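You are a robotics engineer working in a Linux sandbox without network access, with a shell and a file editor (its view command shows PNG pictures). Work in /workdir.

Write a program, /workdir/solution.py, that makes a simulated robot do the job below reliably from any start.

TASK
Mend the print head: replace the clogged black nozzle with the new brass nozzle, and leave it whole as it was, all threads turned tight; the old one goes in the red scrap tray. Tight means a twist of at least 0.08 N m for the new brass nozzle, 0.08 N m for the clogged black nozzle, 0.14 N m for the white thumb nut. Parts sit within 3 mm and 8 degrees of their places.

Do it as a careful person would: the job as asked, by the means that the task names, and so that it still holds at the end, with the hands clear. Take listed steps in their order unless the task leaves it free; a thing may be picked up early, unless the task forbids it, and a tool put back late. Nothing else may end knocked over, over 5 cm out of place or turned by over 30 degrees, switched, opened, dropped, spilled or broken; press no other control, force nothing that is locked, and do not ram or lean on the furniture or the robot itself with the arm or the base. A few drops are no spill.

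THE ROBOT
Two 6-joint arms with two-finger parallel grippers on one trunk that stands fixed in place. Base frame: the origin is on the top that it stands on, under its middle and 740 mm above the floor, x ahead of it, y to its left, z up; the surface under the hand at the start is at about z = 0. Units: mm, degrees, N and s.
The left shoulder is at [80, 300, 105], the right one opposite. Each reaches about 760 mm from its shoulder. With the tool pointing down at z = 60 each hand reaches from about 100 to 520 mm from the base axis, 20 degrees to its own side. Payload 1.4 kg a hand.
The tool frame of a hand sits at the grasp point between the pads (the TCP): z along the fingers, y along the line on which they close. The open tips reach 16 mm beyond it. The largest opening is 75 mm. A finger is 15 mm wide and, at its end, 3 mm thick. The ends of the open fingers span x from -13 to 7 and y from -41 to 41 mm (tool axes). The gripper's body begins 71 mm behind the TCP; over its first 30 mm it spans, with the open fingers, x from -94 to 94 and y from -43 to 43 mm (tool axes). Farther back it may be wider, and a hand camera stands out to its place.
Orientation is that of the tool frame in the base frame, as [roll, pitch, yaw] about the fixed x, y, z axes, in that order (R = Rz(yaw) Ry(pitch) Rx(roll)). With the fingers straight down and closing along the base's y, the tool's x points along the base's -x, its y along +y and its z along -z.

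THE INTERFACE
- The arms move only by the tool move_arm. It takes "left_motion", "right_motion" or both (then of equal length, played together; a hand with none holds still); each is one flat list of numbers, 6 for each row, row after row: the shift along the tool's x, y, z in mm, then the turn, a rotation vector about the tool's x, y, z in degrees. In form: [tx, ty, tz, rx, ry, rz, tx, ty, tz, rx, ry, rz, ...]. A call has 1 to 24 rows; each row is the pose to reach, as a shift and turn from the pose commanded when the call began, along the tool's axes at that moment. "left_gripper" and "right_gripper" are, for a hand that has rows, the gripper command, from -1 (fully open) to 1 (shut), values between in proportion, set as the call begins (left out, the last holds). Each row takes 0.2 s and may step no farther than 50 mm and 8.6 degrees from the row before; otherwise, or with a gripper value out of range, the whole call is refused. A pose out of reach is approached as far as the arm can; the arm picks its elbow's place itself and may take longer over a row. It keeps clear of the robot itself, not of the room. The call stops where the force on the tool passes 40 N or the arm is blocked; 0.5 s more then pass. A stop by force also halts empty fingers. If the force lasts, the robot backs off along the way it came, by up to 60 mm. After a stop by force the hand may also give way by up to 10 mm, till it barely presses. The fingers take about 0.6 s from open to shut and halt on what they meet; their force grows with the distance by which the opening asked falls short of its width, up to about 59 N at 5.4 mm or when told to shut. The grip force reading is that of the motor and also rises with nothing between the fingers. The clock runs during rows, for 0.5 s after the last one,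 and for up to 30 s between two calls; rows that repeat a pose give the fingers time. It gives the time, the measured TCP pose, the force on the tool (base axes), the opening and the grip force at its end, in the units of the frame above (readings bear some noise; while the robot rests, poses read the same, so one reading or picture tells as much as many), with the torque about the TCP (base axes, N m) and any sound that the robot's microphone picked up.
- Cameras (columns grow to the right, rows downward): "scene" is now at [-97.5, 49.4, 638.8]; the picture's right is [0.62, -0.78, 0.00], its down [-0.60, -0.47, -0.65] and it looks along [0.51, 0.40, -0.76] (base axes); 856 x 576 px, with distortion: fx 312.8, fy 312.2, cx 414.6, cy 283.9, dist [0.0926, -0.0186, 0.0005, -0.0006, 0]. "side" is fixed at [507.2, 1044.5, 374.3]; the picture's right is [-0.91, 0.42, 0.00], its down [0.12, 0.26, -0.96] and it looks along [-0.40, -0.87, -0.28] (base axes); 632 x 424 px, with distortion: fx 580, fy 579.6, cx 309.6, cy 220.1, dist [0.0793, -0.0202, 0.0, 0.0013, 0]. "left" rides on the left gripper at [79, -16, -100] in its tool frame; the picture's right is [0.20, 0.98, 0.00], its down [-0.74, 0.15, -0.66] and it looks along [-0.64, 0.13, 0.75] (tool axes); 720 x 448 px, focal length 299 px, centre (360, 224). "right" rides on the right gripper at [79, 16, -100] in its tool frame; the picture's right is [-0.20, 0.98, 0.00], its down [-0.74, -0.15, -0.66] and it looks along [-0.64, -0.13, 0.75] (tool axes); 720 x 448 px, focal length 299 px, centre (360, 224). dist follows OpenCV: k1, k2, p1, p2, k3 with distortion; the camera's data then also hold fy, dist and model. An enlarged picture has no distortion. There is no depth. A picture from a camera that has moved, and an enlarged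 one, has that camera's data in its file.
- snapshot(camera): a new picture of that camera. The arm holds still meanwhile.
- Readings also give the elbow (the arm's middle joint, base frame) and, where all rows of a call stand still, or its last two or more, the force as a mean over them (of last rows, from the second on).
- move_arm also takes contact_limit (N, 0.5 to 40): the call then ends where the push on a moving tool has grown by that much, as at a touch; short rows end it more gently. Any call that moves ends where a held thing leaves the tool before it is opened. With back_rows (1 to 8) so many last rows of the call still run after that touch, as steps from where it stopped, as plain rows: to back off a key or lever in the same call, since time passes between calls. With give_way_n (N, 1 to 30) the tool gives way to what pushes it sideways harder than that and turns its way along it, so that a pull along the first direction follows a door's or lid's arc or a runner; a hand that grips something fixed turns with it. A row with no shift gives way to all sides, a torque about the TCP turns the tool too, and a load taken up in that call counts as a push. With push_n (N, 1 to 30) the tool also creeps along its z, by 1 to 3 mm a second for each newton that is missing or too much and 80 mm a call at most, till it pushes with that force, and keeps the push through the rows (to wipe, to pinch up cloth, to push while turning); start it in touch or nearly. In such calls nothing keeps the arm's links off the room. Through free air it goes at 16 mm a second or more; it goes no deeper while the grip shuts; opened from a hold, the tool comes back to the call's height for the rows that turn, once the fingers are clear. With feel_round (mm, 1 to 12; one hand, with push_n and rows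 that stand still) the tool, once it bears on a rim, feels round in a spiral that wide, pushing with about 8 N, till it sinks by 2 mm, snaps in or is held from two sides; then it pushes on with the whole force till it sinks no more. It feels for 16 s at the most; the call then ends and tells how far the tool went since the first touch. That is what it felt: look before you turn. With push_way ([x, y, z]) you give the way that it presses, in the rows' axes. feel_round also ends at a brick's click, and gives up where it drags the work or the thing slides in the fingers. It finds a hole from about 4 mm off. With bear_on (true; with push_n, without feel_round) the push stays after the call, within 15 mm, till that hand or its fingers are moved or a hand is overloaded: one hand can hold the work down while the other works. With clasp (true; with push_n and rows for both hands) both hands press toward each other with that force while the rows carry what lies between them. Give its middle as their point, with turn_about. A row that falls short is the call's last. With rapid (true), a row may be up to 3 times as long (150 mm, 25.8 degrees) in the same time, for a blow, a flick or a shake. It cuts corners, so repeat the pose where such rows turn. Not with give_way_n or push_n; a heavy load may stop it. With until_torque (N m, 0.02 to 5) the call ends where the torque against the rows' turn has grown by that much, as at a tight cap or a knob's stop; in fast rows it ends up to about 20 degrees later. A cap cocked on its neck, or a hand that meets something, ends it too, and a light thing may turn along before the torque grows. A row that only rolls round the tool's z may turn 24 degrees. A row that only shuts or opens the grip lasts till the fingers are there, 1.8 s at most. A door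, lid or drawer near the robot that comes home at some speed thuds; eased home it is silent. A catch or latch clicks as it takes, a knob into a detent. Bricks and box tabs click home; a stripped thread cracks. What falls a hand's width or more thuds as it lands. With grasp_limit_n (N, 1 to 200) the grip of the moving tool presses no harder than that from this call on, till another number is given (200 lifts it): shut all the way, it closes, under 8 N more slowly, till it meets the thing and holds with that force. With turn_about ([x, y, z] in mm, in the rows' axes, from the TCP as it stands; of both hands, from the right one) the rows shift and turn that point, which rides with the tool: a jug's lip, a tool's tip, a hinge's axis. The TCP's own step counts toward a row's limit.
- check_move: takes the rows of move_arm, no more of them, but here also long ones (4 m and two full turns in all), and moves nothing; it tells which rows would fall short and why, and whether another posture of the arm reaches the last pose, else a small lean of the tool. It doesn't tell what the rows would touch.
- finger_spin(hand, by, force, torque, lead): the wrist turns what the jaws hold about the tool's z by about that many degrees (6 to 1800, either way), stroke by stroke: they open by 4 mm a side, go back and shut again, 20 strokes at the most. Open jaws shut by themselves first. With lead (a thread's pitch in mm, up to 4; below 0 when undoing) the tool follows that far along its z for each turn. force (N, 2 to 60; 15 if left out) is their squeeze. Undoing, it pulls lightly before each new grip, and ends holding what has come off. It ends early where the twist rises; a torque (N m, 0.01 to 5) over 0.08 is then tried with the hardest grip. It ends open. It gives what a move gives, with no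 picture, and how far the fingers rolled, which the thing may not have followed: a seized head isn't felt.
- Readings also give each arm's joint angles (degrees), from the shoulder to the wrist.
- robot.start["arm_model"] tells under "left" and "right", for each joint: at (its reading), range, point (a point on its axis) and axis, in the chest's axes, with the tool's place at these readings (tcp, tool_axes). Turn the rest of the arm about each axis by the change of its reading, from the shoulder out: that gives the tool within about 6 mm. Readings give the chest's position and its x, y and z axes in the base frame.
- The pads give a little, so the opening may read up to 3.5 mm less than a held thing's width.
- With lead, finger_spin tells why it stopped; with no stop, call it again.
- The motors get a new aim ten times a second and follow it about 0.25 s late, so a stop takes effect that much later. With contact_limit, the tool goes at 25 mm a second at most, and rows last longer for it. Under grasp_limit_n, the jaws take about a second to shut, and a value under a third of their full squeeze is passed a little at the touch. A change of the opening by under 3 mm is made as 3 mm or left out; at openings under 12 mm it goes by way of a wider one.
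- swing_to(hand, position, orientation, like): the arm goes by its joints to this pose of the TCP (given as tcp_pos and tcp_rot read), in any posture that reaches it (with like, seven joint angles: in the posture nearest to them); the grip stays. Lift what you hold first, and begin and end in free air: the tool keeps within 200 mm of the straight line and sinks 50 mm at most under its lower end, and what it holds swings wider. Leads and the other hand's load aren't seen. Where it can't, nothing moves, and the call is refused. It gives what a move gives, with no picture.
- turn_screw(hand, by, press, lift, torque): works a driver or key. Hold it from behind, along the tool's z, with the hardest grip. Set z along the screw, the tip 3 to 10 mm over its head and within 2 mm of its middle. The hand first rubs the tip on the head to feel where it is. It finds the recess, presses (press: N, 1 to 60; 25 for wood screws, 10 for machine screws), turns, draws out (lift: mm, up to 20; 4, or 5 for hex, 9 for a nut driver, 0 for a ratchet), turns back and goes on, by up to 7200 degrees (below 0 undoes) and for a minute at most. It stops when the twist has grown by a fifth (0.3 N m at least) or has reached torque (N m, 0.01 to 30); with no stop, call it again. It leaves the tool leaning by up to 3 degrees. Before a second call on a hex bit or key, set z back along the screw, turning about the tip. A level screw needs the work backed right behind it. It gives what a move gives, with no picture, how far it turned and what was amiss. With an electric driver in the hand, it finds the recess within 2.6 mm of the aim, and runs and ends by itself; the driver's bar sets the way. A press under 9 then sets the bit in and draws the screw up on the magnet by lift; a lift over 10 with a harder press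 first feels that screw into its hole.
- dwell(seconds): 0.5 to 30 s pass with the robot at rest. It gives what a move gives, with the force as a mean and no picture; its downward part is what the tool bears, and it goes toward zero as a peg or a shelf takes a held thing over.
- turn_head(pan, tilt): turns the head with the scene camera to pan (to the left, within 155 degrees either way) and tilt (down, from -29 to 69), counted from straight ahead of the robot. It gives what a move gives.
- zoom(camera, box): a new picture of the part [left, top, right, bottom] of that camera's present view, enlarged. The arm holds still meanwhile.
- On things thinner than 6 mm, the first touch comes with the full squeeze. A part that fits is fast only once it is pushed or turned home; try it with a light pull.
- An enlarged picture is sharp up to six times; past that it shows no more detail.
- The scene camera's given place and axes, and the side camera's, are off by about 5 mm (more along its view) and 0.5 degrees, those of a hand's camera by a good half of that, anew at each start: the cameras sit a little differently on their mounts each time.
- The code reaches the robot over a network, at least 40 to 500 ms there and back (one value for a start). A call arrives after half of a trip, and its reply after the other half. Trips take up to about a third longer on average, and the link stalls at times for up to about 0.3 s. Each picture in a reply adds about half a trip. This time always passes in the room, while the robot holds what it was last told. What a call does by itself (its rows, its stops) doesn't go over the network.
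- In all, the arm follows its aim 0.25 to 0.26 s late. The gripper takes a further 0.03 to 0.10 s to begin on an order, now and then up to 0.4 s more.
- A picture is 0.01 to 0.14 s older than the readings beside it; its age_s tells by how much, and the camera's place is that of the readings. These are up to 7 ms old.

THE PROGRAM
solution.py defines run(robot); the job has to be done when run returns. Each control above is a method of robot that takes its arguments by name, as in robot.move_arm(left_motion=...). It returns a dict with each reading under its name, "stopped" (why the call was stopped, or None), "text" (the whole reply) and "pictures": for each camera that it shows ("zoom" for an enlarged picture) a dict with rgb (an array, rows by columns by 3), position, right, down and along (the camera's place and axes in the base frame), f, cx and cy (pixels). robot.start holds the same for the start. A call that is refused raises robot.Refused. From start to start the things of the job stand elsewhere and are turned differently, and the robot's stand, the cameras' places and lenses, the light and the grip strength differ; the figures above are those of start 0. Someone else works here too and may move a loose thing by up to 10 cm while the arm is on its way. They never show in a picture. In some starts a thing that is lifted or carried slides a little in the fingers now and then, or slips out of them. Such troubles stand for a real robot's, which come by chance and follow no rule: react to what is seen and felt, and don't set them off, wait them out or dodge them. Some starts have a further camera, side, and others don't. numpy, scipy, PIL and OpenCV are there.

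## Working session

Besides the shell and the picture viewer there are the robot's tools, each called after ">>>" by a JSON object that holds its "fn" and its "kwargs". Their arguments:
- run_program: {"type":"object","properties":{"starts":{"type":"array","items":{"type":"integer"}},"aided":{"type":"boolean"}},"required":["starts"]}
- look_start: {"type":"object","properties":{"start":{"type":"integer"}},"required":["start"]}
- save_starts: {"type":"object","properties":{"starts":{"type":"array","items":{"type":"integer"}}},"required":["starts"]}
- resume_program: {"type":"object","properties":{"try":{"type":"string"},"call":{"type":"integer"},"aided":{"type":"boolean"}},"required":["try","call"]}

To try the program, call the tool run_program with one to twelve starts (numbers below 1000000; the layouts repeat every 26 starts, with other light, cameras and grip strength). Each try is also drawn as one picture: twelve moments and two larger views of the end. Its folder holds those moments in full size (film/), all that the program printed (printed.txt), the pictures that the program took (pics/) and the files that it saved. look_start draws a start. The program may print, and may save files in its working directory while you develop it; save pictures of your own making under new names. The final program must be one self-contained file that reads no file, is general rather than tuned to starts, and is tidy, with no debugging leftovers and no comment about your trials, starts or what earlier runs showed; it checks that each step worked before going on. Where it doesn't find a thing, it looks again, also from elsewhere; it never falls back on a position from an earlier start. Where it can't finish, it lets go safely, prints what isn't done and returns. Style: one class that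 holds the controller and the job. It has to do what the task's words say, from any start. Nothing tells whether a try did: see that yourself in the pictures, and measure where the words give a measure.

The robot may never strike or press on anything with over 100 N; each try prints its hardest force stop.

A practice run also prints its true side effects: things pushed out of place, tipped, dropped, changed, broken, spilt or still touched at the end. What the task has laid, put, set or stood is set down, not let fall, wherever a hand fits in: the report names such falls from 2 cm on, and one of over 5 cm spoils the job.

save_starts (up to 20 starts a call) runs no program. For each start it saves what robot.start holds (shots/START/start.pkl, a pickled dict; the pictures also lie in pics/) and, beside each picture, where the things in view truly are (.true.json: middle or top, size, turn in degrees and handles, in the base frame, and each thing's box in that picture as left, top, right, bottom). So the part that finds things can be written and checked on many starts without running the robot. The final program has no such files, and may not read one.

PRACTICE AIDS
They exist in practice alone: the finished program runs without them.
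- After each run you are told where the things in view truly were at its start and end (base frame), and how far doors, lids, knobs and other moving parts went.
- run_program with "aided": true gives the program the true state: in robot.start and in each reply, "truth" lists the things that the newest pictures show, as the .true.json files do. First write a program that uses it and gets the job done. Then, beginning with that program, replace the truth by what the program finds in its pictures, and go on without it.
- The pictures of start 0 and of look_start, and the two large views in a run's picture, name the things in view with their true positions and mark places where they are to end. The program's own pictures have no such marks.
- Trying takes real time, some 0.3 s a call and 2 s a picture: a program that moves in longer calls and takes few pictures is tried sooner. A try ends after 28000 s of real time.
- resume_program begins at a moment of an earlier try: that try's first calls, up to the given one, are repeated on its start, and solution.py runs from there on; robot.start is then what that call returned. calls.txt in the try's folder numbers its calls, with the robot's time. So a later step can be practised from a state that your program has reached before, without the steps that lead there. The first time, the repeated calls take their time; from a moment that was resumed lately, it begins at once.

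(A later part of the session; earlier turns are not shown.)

```bash
cd /workdir; cat src/a_geometry.py src/b_solids.py src/d_arm.py
```

```text
from contextlib import suppress
from itertools import groupby, product
from types import SimpleNamespace as Bag

import cv2
import numpy as np
from scipy.spatial import ConvexHull
from scipy.spatial.transform import Rotation

DEG = np.pi / 180
UP = np.array([0.0, 0.0, 1.0])


# ---------------------------------------------------------------- poses (4 x 4, mm)

def unit(v):
    return v / np.maximum(np.linalg.norm(v, axis=-1, keepdims=True), 1e-12)


def turn(vector):
    return Rotation.from_rotvec(vector).as_matrix()


def pose(position=(0, 0, 0), axes=np.eye(3)):
    T = np.eye(4)
    T[:3, :3], T[:3, 3] = axes, position
    return T


def upright(position, yaw=0.0):
    return pose(position, turn(UP * yaw))


def inverse(T):
    return pose(-T[:3, :3].T @ T[:3, 3], T[:3, :3].T)


def carry(T, points):
    return np.asarray(points, float) @ T[:3, :3].T + T[:3, 3]


def nudge(T, step):
    """T shifted by step[:3] and turned by step[3:] in its own axes."""
    return T @ pose(step[:3], turn(step[3:]))


def offset(A, B):
    """The step that nudges A to B."""
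    D = inverse(A) @ B
    return np.r_[D[:3, 3], Rotation.from_matrix(D[:3, :3]).as_rotvec()]


def shifted(T, shift):
    return pose(T[:3, 3] + shift, T[:3, :3])


def heading(v):
    return np.arctan2(v[1], v[0])


def level(angle):
    return np.stack([np.cos(angle), np.sin(angle), 0.0 * angle], -1)


def angle_between(a, b):
    return np.arccos(np.clip(unit(a) @ unit(b), -1, 1))


def pointing_down(position, yaw):
    """Tool pose with the fingers straight down and the camera towards yaw."""
    return pose(position, np.c_[level(yaw), level(yaw - np.pi / 2), -UP])


def lifted(tool, height):
    """The tool pose raised as steeply as it can be without moving across its fingers."""
    return shifted(tool, height * unit(UP - tool[:3, 1] * tool[2, 1]))


def grip_pose(point, closing, down, tilt, overlap):
    """The tool pose that closes on point, with its camera side tilted down and its tips overlap past the point."""
    lowest = max(x * np.sin(tilt) + z * np.cos(tilt) for x, z in ((6.4, 13), (-5.8, 14.3)))
    axes = np.c_[np.cross(closing, down), closing, down] @ turn([0, -tilt, 0])
    return pose(point - axes @ [0.3, 0, (lowest - overlap) / np.cos(tilt)], axes)


def flattened(T):
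    """The upright pose on the table under T."""
    return upright(T[:3, 3] * [1, 1, 0], heading(T[:3, 0]))


def spread(mm, degrees):
    """Covariance of a pose from its deviations along and about its own axes."""
    return np.diag(np.r_[np.ones(3) * mm, np.ones(3) * degrees * DEG] ** 2 + 1e-10)


def within(cov, T):
    """A covariance given in the outer axes, in the axes of the pose T."""
    R = np.kron(np.eye(2), T[:3, :3])
    return R.T @ cov @ R

# ---------------------------------------------------------------- shapes of the things

GREY, BLACK, WHITE, STEEL = (120, 118, 115), (40, 39, 38), (185, 182, 178), (112, 112, 116)
ORANGE, BLUE, RED, GREEN = (200, 88, 35), (30, 75, 150), (140, 25, 25), (45, 115, 62)
BRASS, ALLOY, SOOT = (165, 120, 30), (165, 165, 165), (42, 35, 30)


def solid(points, colour, weight=1.0):
    """A convex body; weight tells how much its edges count in a picture."""
    hull = ConvexHull(np.asarray(points, float))
    normals = hull.equations[:, :3]
    edges = [[*hull.points[np.delete(corners, k)], normals[i], normals[j]]
             for i, (corners, near) in enumerate(zip(hull.simplices, hull.neighbors))
             for k, j in enumerate(near) if j > i and normals[i] @ normals[j] < 0.99999]
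    centre, planes = hull.points.mean(0), np.unique(hull.equations.round(6) + 0.0, axis=0)
    sides = np.vstack([unit(np.array([v for v in product((-1.0, 0, 1), repeat=3) if any(v)])),
                       planes[:8 if len(planes) <= 8 else 0, :3]])
    return Bag(points=hull.points, planes=planes, fence=np.c_[sides, -(hull.points @ sides.T).max(0)],
               edges=np.array(edges), tone=np.log(np.array(colour) + 10.0), weight=weight,
               centre=centre, radius=np.linalg.norm(hull.points - centre, axis=1).max())


def box(x, y, z, colour, weight=1.0, chamfer=0.0):
    cuts = chamfer * (1 - np.eye(3))
    return solid([(x[i] + c[0] * (1 - 2 * i), y[j] + c[1] * (1 - 2 * j), z[k] + c[2] * (1 - 2 * k))
                  for i in (0, 1) for j in (0, 1) for k in (0, 1) for c in cuts], colour, weight)


def lathe(profile, colour, at=(0, 0), weight=1.0, sides=36):
    a = np.arange(sides) * 2 * np.pi / sides
    return solid(np.vstack([np.c_[at[0] + r * np.cos(a), at[1] + r * np.sin(a), np.full(sides, z)]
                            for r, z in profile]), colour, weight)


def rod(radius, z, colour, at=(0, 0), weight=1.0, sides=36):
    return lathe([(radius, z[0]), (radius, z[1])], colour, at, weight, sides)


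def fingers(opening):
    """The two fingers in the tool's frame."""
    pad = [(x, y + thick, z) for thick in (0, 2)
           for x, y, z in ((4.8, -0.3, 13), (-6, -0.3, 13), (4.8, 1.5, -36), (-47.5, 1.5, -36))]
    tip = [(x, y, z) for x, z in ((5.15, 14.3), (6.4, 13), (-5.8, 14.3)) for y in (0.2, 2.55)]
    knee = [(x, y, -12.4) for x in (6.4, -28.2) for y in (0.8, 7)]
    root = [(x, y, -36) for x in (6.4, -46.8) for y in (1.4, 16.6)]
    foot = [(x, y, -70) for x in (6.4, -95) for y in (-2, 26)]
    return [solid([(x, side * (opening / 2 + y), z) for x, y, z in points], BLACK, weight)
            for side in (-1, 1)
            for points, weight in ((pad, 1), (tip + knee, 1), (knee + root, 1), (root + foot, 0))]


FINGER_EDGE = np.vstack([np.linspace(a, b, 40) for a, b in (
    ((6.4, 0, -12.4), (6.4, 0, 13)), ((5.15, 0, 14.3), (-5.8, 0, 14.3)), ((-5.8, 0, 14.3), (-28.2, 0, -12.4)))])

# The print head's frame lies on the table under the nozzle, with x towards the stud.
STUD = np.array([42.0, 0.0, 0.0])
HEAD = [box((-54.3, 82), (-40.9, 40.9), (0, 9.8), STEEL, 0.7),
        box((-27.2, 54.8), (-22.8, 22.8), (7.4, 42.4), BLACK, chamfer=2.4),
        box((-35.3, -27.5), (-21.8, 21.8), (9.8, 30.4), STEEL),
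        box((55.1, 62.7), (-21.8, 21.8), (9.8, 30.4), STEEL),
        box((31, 53), (-17, 17), (40, 82), BLACK, chamfer=1.5),
        lathe([(3.05, 82), (3.05, 105.6), (2, 107)], ALLOY, STUD, 2, 24),
        *[lathe([(2.05, 82), (2.05, 87), (1.1, 88)], ALLOY, (42, y), 1, 16) for y in (-12, 12)],
        rod(11, (42.4, 64), RED, weight=0), rod(13, (64, 65.5), ALLOY),
        lathe([(10, 65.5), (10, 79.3), (9.3, 80)], ALLOY),
        *[rod(3.2, (9.8, 11), STEEL, (x, y), 2, 16) for x in (-48, 76) for y in (-34, 34)]]

# Each part's frame lies at the middle of the place where it is gripped.
NUT = [rod(11, (-4.3, 4.5), GREY), rod(6.8, (-8.3, -4.3), GREY, weight=0.7),
       rod(3.2, (-8.35, 4.55), (60, 58, 55), sides=20)]
DUCT = [rod(19, (4, 8), ORANGE, (-42, 0)), rod(8.5, (3.95, 8.05), (30, 40, 70), (-42, 0)),
        box((-25.1, -11.6), (-12.9, 12.9), (-4.2, 8), ORANGE),
        box((-10.9, 10.9), (-16.9, 16.9), (-8, 8), ORANGE),
        *[rod(r, (-8.05, 8.05), (70, 35, 20), (0, y), sides=16) for r, y in ((2.4, -12), (3.5, 0), (2.4, 12))],
        *[solid(carry(upright((-42, 0, 0), a * DEG),
                      [(x, y, z) for x in (11.4, 14.9) for y in (-3.25, 3.25) for z in (7, 8.05)]), BLACK)
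          for a in (120.5, 180, 239.5)]]
SOCK = [rod(14, (-19, 8), BLUE), rod(4.4, (7, 8.05), (15, 20, 35), sides=20), rod(10.6, (-19.05, -18), (15, 20, 35))]
NEW_NOZZLE, OLD_NOZZLE = ([lathe([(8.3, -5), (9.2, -4.2), (9.2, 4.2), (8.3, 5)], colour),
                           lathe([(2.2, -16), (3, -15), (3, -5)], colour, weight=2, sides=20),
                           lathe([(3.7, 5), (3.7, 13), (0.4, 17)], colour, weight=2, sides=20)] for colour in (BRASS, SOOT))

TRAY = [box((-52, 52), (-37, 37), (0, 3.5), RED),
        *[box(x, (-40, 40), (0, 28), RED) for x in ((-55, -52), (52, 55))],
        *[box((-52, 52), y, (0, 28), RED) for y in ((-40, -37), (37, 40))]]
STAND = [box((-28, 28), (-22, 22), (0, 3), GREEN), box((-13, 13), (-13, 13), (3, 16.5), GREEN),
         rod(3.5, (15, 16.55), (15, 35, 20), sides=16)]
LEAFLET = [solid([(x, y, z) for x in (-210, 210) for y, z in ((-97, 0), (97, 0), (60, 265))], WHITE)]
# The leaflet's face in squares of 20 mm, row by row from the top: 0 is black and 9 is bare paper.
LEAFLET_PRINT = np.array([list(map(int, row)) for row in """
    867687777999999999999 898897787889997899999 799997898568984689878 998788979999699996699 982178988999589997599
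    831148854888448995489 997568533685336863368 888877766688767887679 567646777778866575679 677656772238877777778
    777677772318842222227 785577730006842233427 667787310013642122327 644487654223753333337 655477777766777777788""".split()])
# The room that the robot's own fixed parts take: the mast of its head and the feet of its arms.
TRUNK = [rod(53, (0, 66), GREY), rod(39, (66, 105), BLACK),
         solid([(x + dx, dy, z) for x, z in ((0, 100), (-150, 520)) for dx in (-26, 26) for dy in (-24, 24)], BLACK),
         *[box((22, 98), (y - 102, y + 102), (0, 66), BLACK) for y in (-300, 300)]]


def moved(body, T):
    edges = np.concatenate([carry(T, body.edges[:, :2]), body.edges[:, 2:] @ T[:3, :3].T], 1)
    return Bag(**{**vars(body), "points": carry(T, body.points), "centre": carry(T, body.centre),
                  "planes": body.planes @ inverse(T), "fence": body.fence @ inverse(T), "edges": edges})

# ---------------------------------------------------------------- the arm's kinematics (radians)

JOINTS = [0, 1, 3, 4, 5, 6]


def arm_model(start, hand):
    """The six joints that move, signed so that the first and the last count anticlockwise from above."""
    model = start["arm_model"][hand]
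    chest = pose(start["chest position"], np.array(start["chest axes"]).T)
    tool = chest @ pose(model["tcp"], Rotation.from_matrix(np.array(model["tool_axes"]).T).as_matrix())
    ways = unit(np.array(model["axis"])[JOINTS] @ chest[:3, :3].T)
    signs = np.sign([ways[0, 2], 1, 1, 1, 1, -ways[5] @ tool[:3, 2]])
    return Bag(zero=np.array(model["at"])[JOINTS] * signs * DEG, signs=signs, tool=tool,
               limits=np.sort(np.array(model["range"])[JOINTS].T * signs * DEG, axis=0),
               points=carry(chest, np.array(model["point"])[JOINTS]), ways=ways * signs[:, None])


def links(arm, q):
    """How each link lies at the joint angles q, compared with the model's posture."""
    T, frames = np.eye(4), []
    for R, point in zip(turn(arm.ways * (q - arm.zero)[:, None]), arm.points):
        T = T @ pose(point - R @ point, R)
        frames.append(T)
    return np.array(frames)


def forward(arm, q):
    return links(arm, q)[-1] @ arm.tool


def joints_for(arm, target, q):
    """The joint angles near q that put the tool at target, or None; limits are not applied."""
    for _ in range(40):
        frames = links(arm, q)
        T = frames[-1] @ arm.tool
        miss = np.r_[target[:3, 3] - T[:3, 3], 200 * T[:3, :3] @ offset(T, target)[3:]]
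        if np.abs(miss).max() < 0.01:
            return q
        ways = np.einsum("kij,kj->ki", frames[:, :3, :3], arm.ways)
        points = np.einsum("kij,kj->ki", frames[:, :3, :3], arm.points) + frames[:, :3, 3]
        J = np.c_[np.cross(ways, T[:3, 3] - points), 200 * ways].T
        step = np.linalg.solve(J.T @ J + 4 * np.eye(6), J.T @ miss)
        q = q + step * min(1, 0.5 / np.abs(step).max())
    return None


def posture(arm, target):
    """The joint angles that put the tool at target with the elbow up, or None; limits are not applied."""
    q = np.array([heading(target[:3, 3] - arm.points[0]), 10 * DEG, 90 * DEG, 80 * DEG, 90 * DEG, 0.0])
    q[5] = -offset(forward(arm, q), target)[5]
    q = joints_for(arm, target, q)
    if q is not None:
        q[5] = (q[5] + np.pi) % (2 * np.pi) - np.pi
    return q


def hand_balls(opening, camera):
    """Balls (x, y, z, radius) that fill the hand, in the tool's frame, roomier away from the tips."""
    balls = [(x, y, -92, 27) for x in (-75, -44, -12) for y in (-20, 20)]
    balls += [(-44, 0, -130, 36), (-44, 0, -170, 42), (*camera * [1.05, 1, 1.05], 23), (*camera * [0.65, 0.6, 1.05], 13),
              (*camera * [0.3, 0.2, 1.1], 13)]
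    for z in (12.2, 9, 5, 0, -6, -13, -21, -30, -40, -52, -63):
        back, r = (np.interp(z, (-70, -36, -12.4, 14.3), v) for v in ((-95, -47, -28, -6), (13.5, 8.8, 4, 1.8)))
        balls += [(x, side * (opening / 2 + r), z, r) for x in np.linspace(back + r, 6.4 - r, 5) for side in (-1, 1)]
    balls = np.array(balls, float)
    balls[:, 3] += 0.04 * (12 - balls[:, 2])
    return balls


def arm_balls(arm, frames):
    """Balls that fill an arm from its foot to its wrist; the first two are the foot, the next five the upper arm."""
    foot, shoulder, elbow, wrist, motor, _ = np.einsum("kij,kj->ki", frames[:, :3, :3], arm.points) + frames[:, :3, 3]
    return np.array([(*foot[:2], 30, 42), (*shoulder, 50),
                     *[(*shoulder + t * (elbow - shoulder), 45) for t in (0.2, 0.4, 0.6, 0.8, 1)],
                     *[(*elbow + t * (wrist - elbow), 48) for t in (0.2, 0.4, 0.6, 0.8)],
                     (*wrist, 60), (*motor, 66), (*motor + 45 * frames[4, :3, :3] @ arm.ways[4], 48)])


def robot_balls(arm, q, opening, camera):
    """The balls of a hand, then those of its arm, in the base frame."""
    frames, hand = links(arm, q), hand_balls(opening, camera)
    return np.vstack([np.c_[carry(frames[-1] @ arm.tool, hand[:, :3]), hand[:, 3]], arm_balls(arm, frames)])


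def ball_gap(a, b):
    return (np.linalg.norm(a[:, None, :3] - b[:, :3], axis=2) - a[:, 3:] - b[:, 3]).min()
```

```bash
cd /workdir; cat src/c_vision.py
```

```text
# ---------------------------------------------------------------- fitting shapes to pictures

def camera_pose(picture):
    axes = np.c_[picture["right"], picture["down"], picture["along"]]
    return pose(picture["position"], Rotation.from_matrix(axes).as_matrix())


def pixels(picture, points):
    """Where points in the camera's frame show."""
    x = points[..., :2] / np.maximum(points[..., 2:], 1.0)
    if "dist" in picture:
        r = np.minimum((x * x).sum(-1, keepdims=True), 4.0)
        x = x * (1 + picture["dist"][0] * r + picture["dist"][1] * r * r)
    return x * [picture["f"], picture.get("fy", picture["f"])] + [picture["cx"], picture["cy"]]


def first_hits(things, rays):
    """Depth, normal and tone where rays meet things, given as (solids, pose in the camera)."""
    depth, normal = np.full(len(rays), np.inf), np.zeros((len(rays), 3))
    tone = np.tile(np.log(np.array(GREY) + 10.0), (len(rays), 1))
    for solids, T in things:
        eye, ways = inverse(T)[:3, 3], rays @ T[:3, :3]
        for s in solids:
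            centre = s.centre - eye
            near = np.flatnonzero(centre @ centre - (ways @ centre) ** 2 < s.radius ** 2)
            if len(near):
                slope = ways[near] @ s.planes[:, :3].T + 1e-12
                t = -(s.planes[:, :3] @ eye + s.planes[:, 3]) / slope
                entries = np.where(slope < 0, t, -np.inf)
                entry = entries.max(1)
                hit = (entry > 0) & (entry < np.minimum(np.where(slope >= 0, t, np.inf).min(1), depth[near]))
                i = near[hit]
                depth[i], tone[i] = entry[hit], s.tone
                normal[i] = s.planes[entries[hit].argmax(1), :3] @ T[:3, :3].T
    return depth, normal, tone


def outline(picture, solids, T, others=(), count=1400):
    """Points on the visible edges of the solids, with the change of colour expected across each."""
    eye, solids_used = inverse(T)[:3, 3], [s for s in solids if s.weight > 0]
    a, b, n1, n2 = np.concatenate([s.edges for s in solids_used]).transpose(1, 0, 2)
    owner = np.concatenate([np.full(len(s.edges), k) for k, s in enumerate(solids) if s.weight > 0])
    front1, front2 = ((eye - a) * n1).sum(1) > 0, ((eye - a) * n2).sum(1) > 0
    shows = (front1 != front2) | (front1 & ((n1 * n2).sum(1) < 0.8))
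    run = np.r_[0, np.cumsum(np.linalg.norm(b - a, axis=1) * shows)]
    at = (np.arange(count) + 0.5) * run[-1] / count
    i = np.searchsorted(run, at) - 1
    points = a[i] + (b - a)[i] * ((at - run[i]) / np.diff(run)[i])[:, None]
    X = carry(T, points)
    uv, ray, distance = pixels(picture, X), unit(X), np.linalg.norm(X, axis=1)
    along = unit(b - a)[i] @ T[:3, :3].T
    across = unit(np.cross(along, ray))
    gap = across * np.maximum(1.5 / picture["f"], 0.25 / distance)[:, None]
    things = [(solids, T), *others]
    (d0, _, _), (d1, m1, t1), (d2, m2, t2) = (first_hits(things, unit(ray + k * gap)) for k in (0, 1, -1))
    step = t1 - t2
    seamless = (np.abs(step).sum(1) < 1e-6) & ((m1 * m2).sum(1) > 0.9) & (np.maximum(d1, d2) < distance + 1)
    keep = ((X[:, 2] > 20) & (uv > 4).all(1) & (uv < np.array(picture["rgb"].shape[1::-1]) - 5).all(1)
            & (d0 > distance - 0.3) & (np.minimum(d1, d2) > distance - 4) & ~seamless
            & (np.abs((along * ray).sum(1)) < 0.97))
    tangent, normal = unit(pixels(picture, X + 0.1 * along) - uv), pixels(picture, X + 0.1 * across) - uv
    normal = unit(normal - tangent * (normal * tangent).sum(1, keepdims=True))
    step = step - 0.5 * step.mean(1, keepdims=True)
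    contrast = np.linalg.norm(step, axis=1)
    signed = contrast > 0.25
    weight = np.array([s.weight for s in solids])[owner[i]] * np.where(signed, 1, 0.6)
    return Bag(points=points[keep], normal=normal[keep], signed=signed[keep], contrast=contrast[keep],
               way=np.where(signed[:, None], unit(step), 3 ** -0.5)[keep], weight=weight[keep],
               owner=owner[i][keep])


def tones(picture, blur):
    """Logarithmic colours, in which brightness counts half as much as hue."""
    if ("tones", blur) not in picture:
        tone = np.log(cv2.GaussianBlur(picture["rgb"].astype(np.float32), (0, 0), blur) + 10)
        picture["tones", blur] = tone - 0.5 * tone.mean(2, keepdims=True)
    return picture["tones", blur]


def sample(image, uv):
    return cv2.remap(image, (uv - 0.5).astype(np.float32), None, cv2.INTER_LINEAR,
                     borderMode=cv2.BORDER_REPLICATE)


def edge_motion(picture, edges, T):
    """The edge points' pixels, and how far each moves along its normal when T is nudged."""
    X = carry(T, edges.points)
    uv = pixels(picture, X)
    G = np.stack([((pixels(picture, X + 0.05 * T[:3, k]) - uv) * edges.normal).sum(1) / 0.05
                  for k in range(3)], 1)
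    return uv, np.c_[G, np.cross(edges.points, G)]


def nearest_edges(picture, edges, uv, reach):
    """How far along its normal each point finds a matching edge, and how clear that is."""
    blur, steps = 1.0 if reach < 8 else 2.0, np.arange(-reach - 2, reach + 3)
    line = uv[:, None] + steps[:, None] * edges.normal[:, None]
    aside = 1.5 * blur * edges.normal[:, None, ::-1] * [-1, 1]
    tone = sum(sample(tones(picture, blur), line + k * aside) for k in (-1, 0, 1)) / 3
    g = ((tone[:, 2:] - tone[:, :-2]) * edges.way[:, None]).sum(2) * 1.25 * np.hypot(blur, 1)
    g = np.where(edges.signed[:, None], np.maximum(g, 0), np.abs(g))
    middle, steps, full = g[:, 1:-1], steps[2:-2], np.where(edges.signed, 0.25 * edges.contrast, 0.05)
    peak = (middle >= g[:, :-2]) & (middle > g[:, 2:])
    k = (peak * middle / (middle + full[:, None]) * np.exp(-0.5 * (steps / (0.6 * reach)) ** 2)).argmax(1)
    i = np.arange(len(k))
    a, b, c = g[i, k], g[i, k + 1], g[i, k + 2]
    miss = steps[k] + np.clip(0.5 * (a - c) / np.minimum(a - 2 * b + c, -1e-9), -0.5, 0.5)
    return miss, peak[i, k] * b ** 2 / (b ** 2 + full ** 2)


def refine(picture, solids, T, guess, cov, others=(), reaches=(10, 6, 4, 3, 3), count=1400):
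    """Pulls the pose T onto the picture's edges; score is the share of the edges that are found."""
    prior = np.linalg.inv(cov)
    for n, reach in enumerate(reaches):
        if n % 2 == 0:
            edges = outline(picture, solids, T, others, count)
        if len(edges.points) < 30:
            return Bag(pose=T, info=np.zeros((6, 6)), score=0.0, edges=edges, found=np.zeros(len(edges.points)))
        uv, J = edge_motion(picture, edges, T)
        miss, clear = nearest_edges(picture, edges, uv, reach)
        step, scale = np.zeros(6), max(0.35 * reach, 0.8)
        for _ in range(5):
            w = edges.weight * clear / (1 + ((miss - J @ step) / scale) ** 2) ** 2
            w = w * min(1, 60 / len(miss)) / scale ** 2
            info = (J.T * w) @ J
            step = np.linalg.solve(info + prior, (J.T * w) @ miss - prior @ offset(guess, T))
        T = nudge(T, step)
    found = clear * np.exp(-0.5 * ((miss - J @ step) / 1.5) ** 2)
    return Bag(pose=T, info=info, score=found @ edges.weight / edges.weight.sum(), edges=edges, found=found)


def search(picture, solids, guess, cov, others=(), seed=0, tries=1500):
    """Coarse to fine random search among the poses that cov allows."""
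    random, mean, width, prior = np.random.default_rng(seed), np.zeros(6), cov, np.linalg.inv(cov)
    for _ in range(8):
        edges = outline(picture, solids, nudge(guess, mean), others, 400)
        if len(edges.points) < 10:
            break
        J = edge_motion(picture, edges, nudge(guess, mean))[1]
        doubt = np.sqrt(((J @ width) * J).sum(1).mean())
        if doubt < 2:
            break
        blur = float(np.clip(2 ** np.round(np.log2(doubt / 4)), 1, 8))
        steps = mean + random.standard_normal((tries, 6)) @ np.linalg.cholesky(width).T
        steps[0] = mean
        uv = pixels(picture, carry(guess, edges.points @ turn(steps[:, 3:]).transpose(0, 2, 1) + steps[:, None, :3]))
        tone, aside = tones(picture, blur), 1.2 * blur * edges.normal
        g = ((sample(tone, uv + aside) - sample(tone, uv - aside)) * edges.way).sum(2)
        g = np.where(edges.signed, g, 0.4 * np.abs(g)) / (np.abs(g) + np.where(edges.signed, 0.5 * edges.contrast, 0.15))
        score = g @ edges.weight / edges.weight.sum() - 0.002 * ((steps @ prior) * steps).sum(1)
        best = steps[np.argsort(-score)[:tries // 30]]
        share = np.linspace(2, 0.2, len(best)) / (1.1 * len(best))
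        mean = share @ best
        width = 1.3 * ((best - mean).T * share) @ (best - mean) + 0.05 * width
    return nudge(guess, mean)


def track(picture, solids, guess, cov, others=()):
    """The best fit of the solids near the guessed pose (in the camera's frame)."""
    starts = [guess] + [search(picture, solids, guess, cov, others, seed) for seed in (0, 1)]
    return max((refine(picture, solids, T, guess, cov, others) for T in starts), key=lambda fit: fit.score)


def likeness(picture, fit):
    """The share of a fit's edges that are there, with the expected colours a millimetre to either side.
    Those that run in the worst direction count most, so that a straight edge passes for nothing."""
    edges, X, tone = fit.edges, carry(fit.pose, fit.edges.points), tones(picture, 1.0)
    uv, aside = pixels(picture, X)[None], edges.normal * np.maximum(1.1 * picture["f"] / X[:, 2:], 3)
    step = ((sample(tone, uv + aside) - sample(tone, uv - aside))[0] * edges.way).sum(1)
    shown = np.where(edges.signed, (fit.found + np.clip(step / (0.3 * edges.contrast + 1e-6), 0, 1)) / 2, fit.found)
    weights = edges.weight * (level(np.arange(0, 180, 15) * DEG)[:, :2] @ edges.normal.T) ** 2
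    shares = weights @ shown / weights.sum(1)
    return (shares.mean() + shares.min()) / 2 * min(1, len(X) / 350)


def blemishes(picture, solids, fit, others):
    """The share of a fit's patch where flat end faces, holes aside, show edges that the shape does not have."""
    uv, tone = pixels(picture, carry(fit.pose, fit.edges.points)), tones(picture, 1.0)
    grid, mm = np.dstack(np.meshgrid(*np.linspace(uv.min(0), uv.max(0), 70).T)), picture["f"] / fit.pose[2, 3]
    rays = unit(np.c_[(grid.reshape(-1, 2) - [picture["cx"], picture["cy"]]) / picture["f"], np.ones(70 * 70)])
    depth, normal, colour = first_hits([(solids, fit.pose)], rays)
    flat = (np.abs(normal @ fit.pose[:3, 2]) > 0.99) & (colour.max(1) > 4.5) & (depth < first_hits(others, rays)[0])
    flat &= np.linalg.norm(grid.reshape(-1, 1, 2) - uv[::2], axis=2).min(1) > max(1.2 * mm, 4)
    change = [sample(tone, grid + step) - sample(tone, grid - step) for step in np.eye(2) * max(0.3 * mm, 1)]
    return (np.linalg.norm(change, axis=(0, 3)).ravel()[flat] > 0.06).sum() / max(np.isfinite(depth).sum(), 1)


def merit(picture, solids, fit, others):
    return fit.score and likeness(picture, fit) - blemishes(picture, solids, fit, others)


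def end_for_end(picture, solids, fit, others):
    """The fit of a round thing that lies in the same place the other way round."""
    T = fit.pose @ pose(2 * solids[0].centre, turn([np.pi, 0, 0]))
    return refine(picture, solids, T, T, spread(1.5, (3, 3, 0)), others)


def recognise(picture, solids, kinds, others=(), is_round=False):
    """The best fit of the solids from rough guesses: a list of (pose, covariance) for each way they may lie."""
    small = {**{key: picture[key] / 4 for key in ("f", "cx", "cy")},
             "rgb": cv2.resize(picture["rgb"], None, fx=0.25, fy=0.25, interpolation=cv2.INTER_AREA)}
    fits = []
    for guesses in kinds:
        rough = [(refine(small, solids, T, T, cov, others, (9, 6, 4, 3), 300), cov) for T, cov in guesses]
        rough.sort(key=lambda guess: -guess[0].score * min(1, len(guess[0].found) / 80))
        fits += [track(picture, solids, start.pose, cov / 4, others) for start, cov in rough[:max(4 // len(kinds), 2)]]
    if is_round:
        fits += [end_for_end(picture, solids, fit, others) for fit in fits]
    fit = max(fits, key=lambda fit: merit(picture, solids, fit, others))
    fit.score = fit.score and likeness(picture, fit)
    return fit


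def blobs(picture, colour):
    """Patches of about this colour, as (ray in the camera's frame, solid angle, how well the colour matches)."""
    tone, size = tones(picture, 0.8), picture["rgb"].shape[1::-1]
    ground = {"rgb": cv2.resize(cv2.medianBlur(picture["rgb"][::8, ::8].copy(), 31), size)}
    want = np.log((np.array(colour) + 10.0) / (np.array(GREY) + 10.0))
    tone = tone - tones(ground, 4)
    if np.ptp(want) > 0.5:
        want, tone = want - want.mean(), tone - tone.mean(2, keepdims=True)
    else:
        want = want / 2
    along = tone @ unit(want)
    match = (along - 1.5 * np.linalg.norm(tone - along[..., None] * unit(want), axis=2)) / np.linalg.norm(want)
    _, labels, stats, centres = cv2.connectedComponentsWithStats((match > 0.3).astype(np.uint8))
    found = []
    for k in np.flatnonzero(stats[1:, 4] >= 6) + 1:
        ray = np.array([0.0, 0.0, 1.0])
        for _ in range(6):
            ray[:2] += (centres[k] + 0.5 - pixels(picture, 100 * ray)) / picture["f"] * 0.9
        found.append((unit(ray), stats[k, 4] / picture["f"] ** 2 * unit(ray)[2] ** 3, match[labels == k].mean()))
    return found


def unhidden(picture, balls):
    """A mask of the pixels that none of the balls (in the base frame) can hide."""
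    mask, X = np.ones(picture["rgb"].shape[:2], np.float32), carry(inverse(camera_pose(picture)), balls[:, :3])
    for x, (u, v), radius in zip(X, pixels(picture, X), balls[:, 3]):
        if x[2] > radius + 15:
            cv2.circle(mask, (int(u), int(v)), int(picture["f"] * radius / x[2] / unit(x)[2] ** 0.5), 0, -1)
    mask[[0, -1]] = mask[:, [0, -1]] = 0
    return mask


def find_leaflet(pictures, head, balls):
    """Searches behind the print head for the leaflet's print; gives its pose and the weight of the evidence."""
    across, up = np.meshgrid(np.arange(-200, 201, 20), np.arange(290, 0, -20))
    face, ink = np.c_[across.ravel(), -97 + 0.51 * up.ravel(), 0.86 * up.ravel()], LEAFLET_PRINT.ravel()

    def evidence(places):
        turns = head[:3, :3] @ turn(places[:, 2:] * UP)
        points = face @ turns.transpose(0, 2, 1) + carry(head, places * [1, 1, 0])[:, None]
        total = 0
        for picture in pictures:
            X = carry(inverse(camera_pose(picture)), points)
            uv, blur = pixels(picture, X), 6 * picture["f"] / max(np.linalg.norm(X.mean((0, 1))), 200)
            facing = ((picture["position"] - points[:, 0]) * (turns @ [0, -0.86, 0.51])).sum(1) > 20
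            w = sample(unhidden(picture, balls), uv) * (X[..., 2] > 50) * facing[:, None] + 1e-6
            grey = sample(cv2.GaussianBlur(picture["rgb"].mean(2).astype(np.float32), (0, 0), blur), uv)
            a, b = (v - (w * v).sum(1, keepdims=True) / w.sum(1, keepdims=True) for v in (grey, ink))
            match = (w * a * b).sum(1) / np.sqrt((w * (a * a + 20)).sum(1) * (w * b * b).sum(1))
            total = total + w.sum(1) * np.maximum(match, 0) ** 4
        return total

    places = np.array(list(product(range(-200, 251, 14), range(130, 381, 14), np.arange(-30, 31, 5) * DEG)))
    for step in (5, 2):
        best = places[np.argsort(-evidence(places))[:6]]
        places = (best[:, None] + np.array(list(product(range(-2, 3), repeat=3))) * [step, step, step / 200]).reshape(-1, 3)
    weights = evidence(places)
    x, y, yaw = places[weights.argmax()]
    return head @ upright((x, y, 0), yaw), weights.max()
```

```bash
cd /workdir; awk '/>> put_on heater sock/{f=1} f{print} /press_home/{if(f)exit}' runs/037_start146/log.txt | cut -c1-260 | head -90
```

```text
>> put_on heater sock
CHECKPOINT put_on_327 call 327
#328 727s/821 move_arm 24r  -> p [ -9.1   3.6 148.8] z [-4.5  3.7] j6 12 F [-2.3 -0.4 -0.7] Tz -0.05 w 24.8 4.2
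#329 729s/824 move_arm 6r  -> p [  1.3  -0.3 139.7] z [-0.4 -0.2] j6 36 F [-1.1 -0.7  0.8] Tz -0.05 w 24.8 4.1
  pic 146 see_head score 0.69 n 689 surprise [-0.9 -0.   0.5  0.1  0.1  0.1]
  pic 147 see_held score 0.50 n 556 moved [ 1.3 -0.5 -2.  -0.  -1.3  0. ] rel [ 1.1  0.3 46.3 -2.6 -0.4]
#331 733s/830 move_arm 7r  -> p [  1.8  -3.6 120.7] z [ 1.5 -1. ] j6 36 F [1.9 1.8 2.2] Tz -0.02 w 24.8 4.1
  pic 148 see_head score 0.71 n 666 surprise [ 0.8  1.4  0.1  0.2 -0.1 -0.1]
  pic 149 see_held score 0.54 n 554 moved [ 1.6 -0.2 -2.3 -0.4 -1.3 -0. ] rel [ 0.2 -4.4 27.  -0.1 -1.2]
#333 737s/837 move_arm 7r  -> p [  0.2  -0.7 119.9] z [ 1.6 -0.3] j6 35 F [2.3 1.2 2.9] Tz 0.03 w 24.8 4.9
  pic 150 see_head score 0.71 n 655 surprise [ 0.5  0.9  0.1  0.2 -0.1 -0.1]
  pic 151 see_held score 0.53 n 554 moved [ 1.3 -0.5 -1.9 -0.1 -1.1  0. ] rel [-0.9 -0.6 26.7  0.3 -0.4]
#335 741s/843 move_arm 7r  -> p [  1.2  -0.5 120.2] z [ 1.3 -0.2] j6 35 F [3.9 1.9 1.5] Tz -0.01 w 24.8 4.6
  pic 152 see_head score 0.70 n 658 surprise [ 0.1  0.5  0.1  0.1 -0.  -0.1]
  pic 153 see_held score 0.54 n 553 moved [ 1.6 -0.2 -2.2 -0.7 -0.9  0. ] rel [ 0.2 -0.4 26.6 -0.4 -0.7]
#337 745s/849 move_arm 19r {'contact_limit': 13} -> p [  1.1  -0.2 114. ] z [ 1.2 -0.4] j6 35 F [-5.5  0.7 -0.8] Tz -0.01 w 27.2 26.3 stopped in row 8 (left hand): the force on the tool changed by as much as was asked; the commanded pose now lies on the row's 
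  pic 154 see_head score 0.70 n 638 surprise [-0.2 -0.1  0.   0.  -0.  -0. ]
  pic 155 see_held score 0.72 n 623 moved [ 1.   0.1 -1.4 -0.5 -1.6 -0. ] rel [ 0.4 -0.5 21.4  0.9 -0.4]
#339 748s/855 move_arm 15r {'contact_limit': 13} -> p [  1.5   0.2 113.7] z [ 0.9 -0.2] j6 35 F [-5.2  0.2 -0.7] Tz 0.0 w 27.2 26.1 stopped in row 5 (left hand): the force on the tool changed by as much as was asked; the commanded pose now lies on the row's li
  pic 156 see_head score 0.70 n 639 surprise [ 0.7  0.4 -0.1  0.1 -0.1 -0. ]
  pic 157 see_held score 0.72 n 623 moved [ 1.   0.1 -1.5 -0.3 -2.   0. ] rel [ 0.4 -0.3 21.   1.9 -0.1]
#341 751s/860 move_arm 3r  -> p [  0.4   0.9 119.2] z [0.7 0.1] j6 35 F [-2.1 -0.9 -2.9] Tz 0.02 w 27.2 25.7
#342 754s/862 move_arm 7r  -> p [  1.7  -1.1 123. ] z [ 2.4 -0.5] j6 35 F [0.6 0.8 3.1] Tz 0.01 w 27.2 26.3
  pic 158 see_head score 0.70 n 648 surprise [ 0.7  0.7  0.   0.1 -0.1 -0.1]
  pic 159 see_held score 0.70 n 633 moved [ 0.6 -0.  -0.9 -0.4 -1.6 -0. ] rel [ 1.5 -1.5 30.6 -1.   0.3]
#344 757s/868 move_arm 7r  -> p [ -0.1  -0.2 118.7] z [ 2.  -0.3] j6 35 F [0.5 1.1 1.8] Tz 0.0 w 27.2 26.0
  pic 160 see_head score 0.71 n 632 surprise [-0.1  0.2  0.1  0.1  0.  -0. ]
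  pic 161 see_held score 0.71 n 627 moved [ 0.7  0.1 -1.1 -0.3 -1.7  0. ] rel [-0.2 -0.4 26.4 -0.4 -0. ]
#346 761s/874 move_arm 19r {'contact_limit': 13} -> p [  0.3  -0.3 113.5] z [ 1.8 -0.2] j6 35 F [-2.6 -0.5 -0.9] Tz 0.01 w 27.2 26.4 stopped in row 8 (left hand): the force on the tool changed by as much as was asked; the commanded pose now lies on the row's l
  pic 162 see_head score 0.70 n 629 surprise [ 0.4 -0.  -0.   0.  -0.1 -0. ]
  pic 163 see_held score 0.72 n 622 moved [ 1.   0.1 -1.4 -0.3 -2.3  0. ] rel [-0.  -0.3 20.9  1.1 -0.2]
#348 766s/882 move_arm 15r {'contact_limit': 13} -> p [ -0.4   0.4 103.9] z [ 1.5 -0.3] j6 35 F [-5.1 -1.2 -0.6] Tz -0.02 w 27.2 26.1 stopped in row 11 (left hand): the force on the tool changed by as much as was asked; the commanded pose now lies on the row's
  pic 164 see_head score 0.72 n 624 surprise [ 0.2 -0.2  0.  -0.  -0.   0.1]
  pic 165 see_held score 0.73 n 617 moved [ 1.   0.1 -1.3 -0.3 -2.6  0. ] rel [-0.6  0.5 11.3  1.7 -0.2]
#350 769s/888 move_arm 8r {'contact_limit': 13} -> p [ -0.1   1.  103.6] z [ 1.4 -0.2] j6 35 F [-5.1  0.3 -0.1] Tz 0.04 w 27.2 26.0 stopped in row 5 (left hand): the force on the tool changed by as much as was asked; the commanded pose now lies on the row's li
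  pic 166 see_head score 0.72 n 623 surprise [ 0.4  0.6 -0.1  0.1 -0.1  0. ]
  pic 167 see_held score 0.75 n 621 moved [ 1.   0.1 -1.4 -0.3 -2.5 -0. ] rel [-0.8  0.4 11.   1.9 -0.1]
#352 773s/894 move_arm 6r  -> p [ -2.4   1.  119. ] z [ 1.6 -0.3] j6 35 F [-0.8 -0.1 -3.4] Tz -0.03 w 27.2 26.1
#353 775s/897 move_arm 7r  -> p [  1.9  -0.9 121.9] z [ 2.9 -0.5] j6 35 F [3.6 1.3 2. ] Tz 0.02 w 27.2 26.0
  pic 168 see_head score 0.70 n 632 surprise [-0.4  0.3  0.2  0.1  0.  -0. ]
  pic 169 see_held score 0.71 n 627 moved [ 0.9  0.1 -1.2 -0.2 -2.5  0. ] rel [ 1.8 -1.  29.3 -0.4  0.5]
#355 779s/907 move_arm 7r  -> p [  0.6  -0.1 119.6] z [ 2.6 -0.3] j6 35 F [5.3 2.2 2.6] Tz -0.04 w 27.2 26.1
  pic 170 see_head score 0.69 n 638 surprise [ 0.7  0.3  0.1  0.1 -0.1 -0.1]
  pic 171 see_held score 0.72 n 629 moved [ 0.7  0.  -1.  -0.2 -2.4  0. ] rel [ 0.1 -0.4 27.3  0.  -0.2]
#357 784s/915 move_arm 19r {'contact_limit': 13} -> p [  0.2   0.1 103.6] z [ 2.2 -0.2] j6 35 F [-5.6  0.  -1.7] Tz -0.01 w 27.2 26.2 stopped in row 15 (left hand): the force on the tool changed by as much as was asked; the commanded pose now lies on the row's
  pic 172 see_head score 0.72 n 616 surprise [ 0.5  0.  -0.   0.  -0.1  0. ]
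  pic 173 see_held score 0.73 n 616 moved [ 1.   0.1 -1.3 -0.4 -3.1  0. ] rel [-0.5  0.  11.3  1.8 -0.3]
#359 788s/922 move_arm 8r {'contact_limit': 13} -> p [ -0.3  -0.  103.3] z [ 1.9 -0.1] j6 35 F [-5.7 -0.4 -1.4] Tz 0.04 w 27.2 26.2 stopped in row 5 (left hand): the force on the tool changed by as much as was asked; the commanded pose now lies on the row's li
  pic 174 see_head score 0.72 n 620 surprise [ 0.1  0.1 -0.   0.  -0.   0. ]
  pic 175 see_held score 0.73 n 616 moved [ 1.   0.1 -1.3 -0.5 -3.2 -0. ] rel [-0.9 -0.  10.7  2.2 -0.7]
#361 792s/930 move_arm 7r  -> p [ -2.4   1.6 119.7] z [2. 0.] j6 35 F [-4.7 -0.7 -2.5] Tz -0.01 w 27.2 26.6
!! install Mishap('the heater sock does not go on')
>> recover heater sock
#362 794s/933 move_arm 6r  -> p [ -1.9   1.4 144.3] z [2.1 0.1] j6 35 F [-0.3 -0.6 -3.2] Tz -0.02 w 27.2 26.1
>> install heater sock
CHECKPOINT install_362 call 362
>> fetch heater sock
>> put_on heater sock
CHECKPOINT put_on_362 call 362
#363 800s/942 move_arm 24r  -> p [  1.    2.2 139.8] z [-0.6 -2.2] j6 -58 F [4.5 0.4 2.2] Tz 0.08 w 27.2 26.4
  pic 176 see_head score 0.64 n 868 surprise [ 0.3  1.6  0.1  0.2 -0.  -0.2]
  pic 177 see_held score 0.71 n 558 moved [-0.  -0.1  0.4  0.2 -3.2 -0. ] rel [ 0.2  0.7 48.8  0.5 -0.8]
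#365 804s/948 move_arm 7r  -> p [  1.4   1.7 118. ] z [-0.5 -2.7] j6 -58 F [2.2 0.5 1.6] Tz 0.03 w 27.2 26.2
  pic 178 see_head score 0.62 n 802 surprise [-0.4 -0.5  0.2 -0.1  0.1 -0. ]
  pic 179 see_held score 0.71 n 653 moved [-0.  -0.1  0.2 -0.  -3.  -0. ] rel [ 1.4  1.7 27.2 -0.2 -0.7]
#367 808s/955 move_arm 7r  -> p [  0.7   1.1 117.6] z [-1.  -2.6] j6 -58 F [ 0.9 -0.1  1.8] Tz 0.01 w 27.2 26.0
  pic 180 see_head score 0.63 n 795 surprise [ 0.2 -0.1  0.  -0.  -0.  -0. ]
  pic 181 see_held score 0.71 n 654 moved [ 0.1 -0.1  0.2  0.  -3.   0. ] rel [ 0.2  0.8 26.6  0.2 -0.2]
#369 812s/960 move_arm 7r  -> p [  0.8   0.1 118. ] z [-1.1 -2.9] j6 -58 F [1.8 1.1 2.3] Tz 0.06 w 27.2 26.1
  pic 182 see_head score 0.63 n 778 surprise [-0.2  0.1 -0.1  0.   0.  -0. ]
  pic 183 see_held score 0.70 n 654 moved [ 0.1 -0.1  0.1 -0.1 -3.1 -0. ] rel [ 0.3 -0.3 27.   0.1 -0.1]
#371 817s/968 move_arm 19r {'contact_limit': 13} -> p [  0.9  -0.8 104.1] z [-1.7 -3.2] j6 -58 F [-5.2 -0.3 -0.2] Tz -0.01 w 27.2 26.3 stopped in row 15 (left hand): the force on the tool changed by as much as was asked; the commanded pose now lies on the row'
  pic 184 see_head score 0.61 n 730 surprise [-0.  -0.6 -0.3 -0.1 -0.   0.1]
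  pic 185 see_held score 0.69 n 650 moved [ 0.3 -0.1 -0.  -0.1 -3.6  0. ] rel [ 0.5 -0.8 13.   0.4  0.2]
#373 821s/974 move_arm 10r {'contact_limit': 13} -> p [  0.8  -0.4 104.4] z [-1.6 -3.3] j6 -58 F [-5.2 -0.6 -0.1] Tz -0.01 w 27.2 26.5 stopped in row 5 (left hand): the force on the tool changed by as much as was asked; the commanded pose now lies on the row's
  pic 186 see_head score 0.61 n 733 surprise [-0.1 -0.3 -0.1 -0.   0.   0. ]
  pic 187 see_held score 0.70 n 650 moved [ 0.3 -0.1 -0.1  0.  -3.8 -0. ] rel [ 0.4 -0.8 13.   0.4 -0. ]
#375 824s/980 move_arm 6r  -> p [ -1.2   1.3 117.7] z [-1.7 -3. ] j6 -58 F [ 0.5 -1.3 -3.5] Tz 0.01 w 27.2 26.3
#376 827s/982 move_arm 7r  -> p [  1.1  -0.5 121.2] z [-1.2 -3.7] j6 -58 F [-0.3  0.2  3.2] Tz -0.05 w 27.2 26.1
  pic 188 see_head score 0.64 n 791 surprise [ 0.7  0.6  0.   0.1 -0.1 -0.1]
  pic 189 see_held score 0.70 n 653 moved [ 0.2 -0.1  0.1  0.2 -3.8  0. ] rel [ 0.1 -1.3 29.8 -0.1  0.2]
#378 831s/988 move_arm 7r  -> p [  0.2  -0.8 117.6] z [-1.1 -3.7] j6 -58 F [1.3 2.  2.6] Tz -0.02 w 27.2 26.6
  pic 190 see_head score 0.62 n 763 surprise [ 0.4  0.2 -0.   0.  -0.1 -0. ]
  pic 191 see_held score 0.70 n 653 moved [ 0.3 -0.1 -0.   0.1 -3.8 -0. ] rel [-0.6 -1.6 26.4 -0.   0. ]
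#380 835s/994 move_arm 7r  -> p [  0.    1.1 119.4] z [-1.3 -3.6] j6 -58 F [0.  1.8 2.2] Tz -0.04 w 27.2 26.1
  pic 192 see_head score 0.63 n 792 surprise [ 0.   0.4 -0.2  0.  -0.  -0. ]
  pic 193 see_held score 0.72 n 654 moved [ 0.1 -0.1  0.2 -0.  -3.6  0. ] rel [-0.6  0.4 28.6 -0.3  0.2]
#382 839s/998 move_arm 7r  -> p [  1.2  -0.2 117.1] z [-1.  -3.7] j6 -57 F [4.5 0.4 2.1] Tz -0.05 w 27.2 26.0
  pic 194 see_head score 0.62 n 758 surprise [ 0.5  0.4  0.3  0.1 -0.  -0. ]
  pic 195 see_held score 0.71 n 653 moved [ 0.2 -0.1  0.   0.1 -3.8  0. ] rel [ 0.6 -0.4 25.8 -0.3 -0. ]
```

```bash
cd /workdir; for r in runs/037_start*; do echo $r; awk '/>> put_on heater sock/{f=1} /press_home/{f=0} f&&/contact_limit/{match($0,/stopped in row [0-9]+/); s=substr($0,RSTART+15,RLENGTH-15); match($0,/move_arm [0-9]+r/); n=substr($0,RSTART+9,RLENGTH-9); match($0,/F \[[^]]*\]/); F=substr($0,RSTART,RLENGTH); printf "  %s row %s %s", n, s, F; w=1} f&&w&&/see_held/{sub(/.*rel/,""); print; w=0}' $r/log.txt; done | cut -c1-120
```

```text
runs/037_start130
runs/037_start135
  19r row 17 F [-4.5 -0.8 -0.6] [ 0.7 -0.4 11.3  1.8  3.6]
  8r row 5 F [-3.4  0.2 -2.6] [0.7 0.1 9.8 1.9 4.9]
  19r row 15 F [-4.3  1.4 -1.1] [ 0.4 -0.  11.6  1.2  1.9]
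  9r row  F [0.3 0.  4. ] [ 0.2 -0.3  0.9  0.3  1.2]
runs/037_start136
  19r row 19 F [-5.3  1.7  0.7] [ 0.  -0.4  6.   4.3  3.3]
runs/037_start138
  19r row 11 F [-4.2  1.9 -0.4] [-4.7 -0.8 21.2 15.1  1.2]
  15r row 5 F [-1.3  0.   1.5] [-4.9 -0.8 21.3 15.7  1.5]
  19r row  F [-0.8  0.3  3.5] [-0.   0.4  2.8 -1.1  0.1]
runs/037_start145
  19r row  F [0.2 0.8 2.4] [-0.   0.6  1.4  2.   2.1]
runs/037_start146
  19r row 8 F [-5.5  0.7 -0.8] [ 0.4 -0.5 21.4  0.9 -0.4]
  15r row 5 F [-5.2  0.2 -0.7] [ 0.4 -0.3 21.   1.9 -0.1]
  19r row 8 F [-2.6 -0.5 -0.9] [-0.  -0.3 20.9  1.1 -0.2]
  15r row 11 F [-5.1 -1.2 -0.6] [-0.6  0.5 11.3  1.7 -0.2]
  8r row 5 F [-5.1  0.3 -0.1] [-0.8  0.4 11.   1.9 -0.1]
  19r row 15 F [-5.6  0.  -1.7] [-0.5  0.  11.3  1.8 -0.3]
  8r row 5 F [-5.7 -0.4 -1.4] [-0.9 -0.  10.7  2.2 -0.7]
  19r row 15 F [-5.2 -0.3 -0.2] [ 0.5 -0.8 13.   0.4  0.2]
  10r row 5 F [-5.2 -0.6 -0.1] [ 0.4 -0.8 13.   0.4 -0. ]
  19r row  F [ 2.2 -0.5  5.7] [ 0.2 -0.1  0.9 -0.3  0.7]
runs/037_start147
  19r row 16 F [-3.2  0.4  0. ] [-0.4 -0.5 11.5  1.4 -3.3]
  9r row  F [ 2.4 -0.1  4.2] [-0.4 -1.   1.8 -1.2  0.2]
runs/037_start151
  19r row  F [-0.3 -1.1  3.1] [ 0.9 -0.4  0.5 -1.9 -1.3]
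runs/037_start152
  19r row 11 F [-5.2  1.1 -0.5] [-3.8 -0.3 19.6 13.5  1.7]
  14r row 5 F [-3.8  0.9 -0.2] [-3.9 -0.3 19.2 14.3  1.8]
  19r row 16 F [-3.2  1.2 -3. ] [-1.   0.  12.  -6.3 -0.8]
  9r row 9 F [-0.8 -1.3  1.8] [-0.7  0.2  6.2 -5.5 -2. ]
runs/037_start153
  19r row 9 F [-5.6  2.1  0.5] [-1.5 -0.7 22.4 -2.  -1.9]
  16r row 4 F [-5.4  2.7  0.3] [-1.5 -0.7 22.4 -2.1 -2.1]
  19r row 16 F [-1.3  0.9 -3.4] [ 0.9  0.3 10.1 -1.  -0.6]
  8r row  F [-0.1  0.4  2.3] [ 1.   0.2  2.2 -2.  -0.1]
runs/037_start155
  19r row 13 F [-5.3  2.  -1.8] [ 0.3  0.1 11.8  0.7  0.8]
  9r row 5 F [-4.5 -0.2 -1.9] [ 0.3  0.5 10.7  0.6  0.8]
  19r row 14 F [-3.4  0.3 -1.4] [-0.8  0.6 12.3  0.5  0.9]
  9r row  F [-0.9  0.2  2. ] [-0.1 -0.1  1.9 -0.6  0.4]
```

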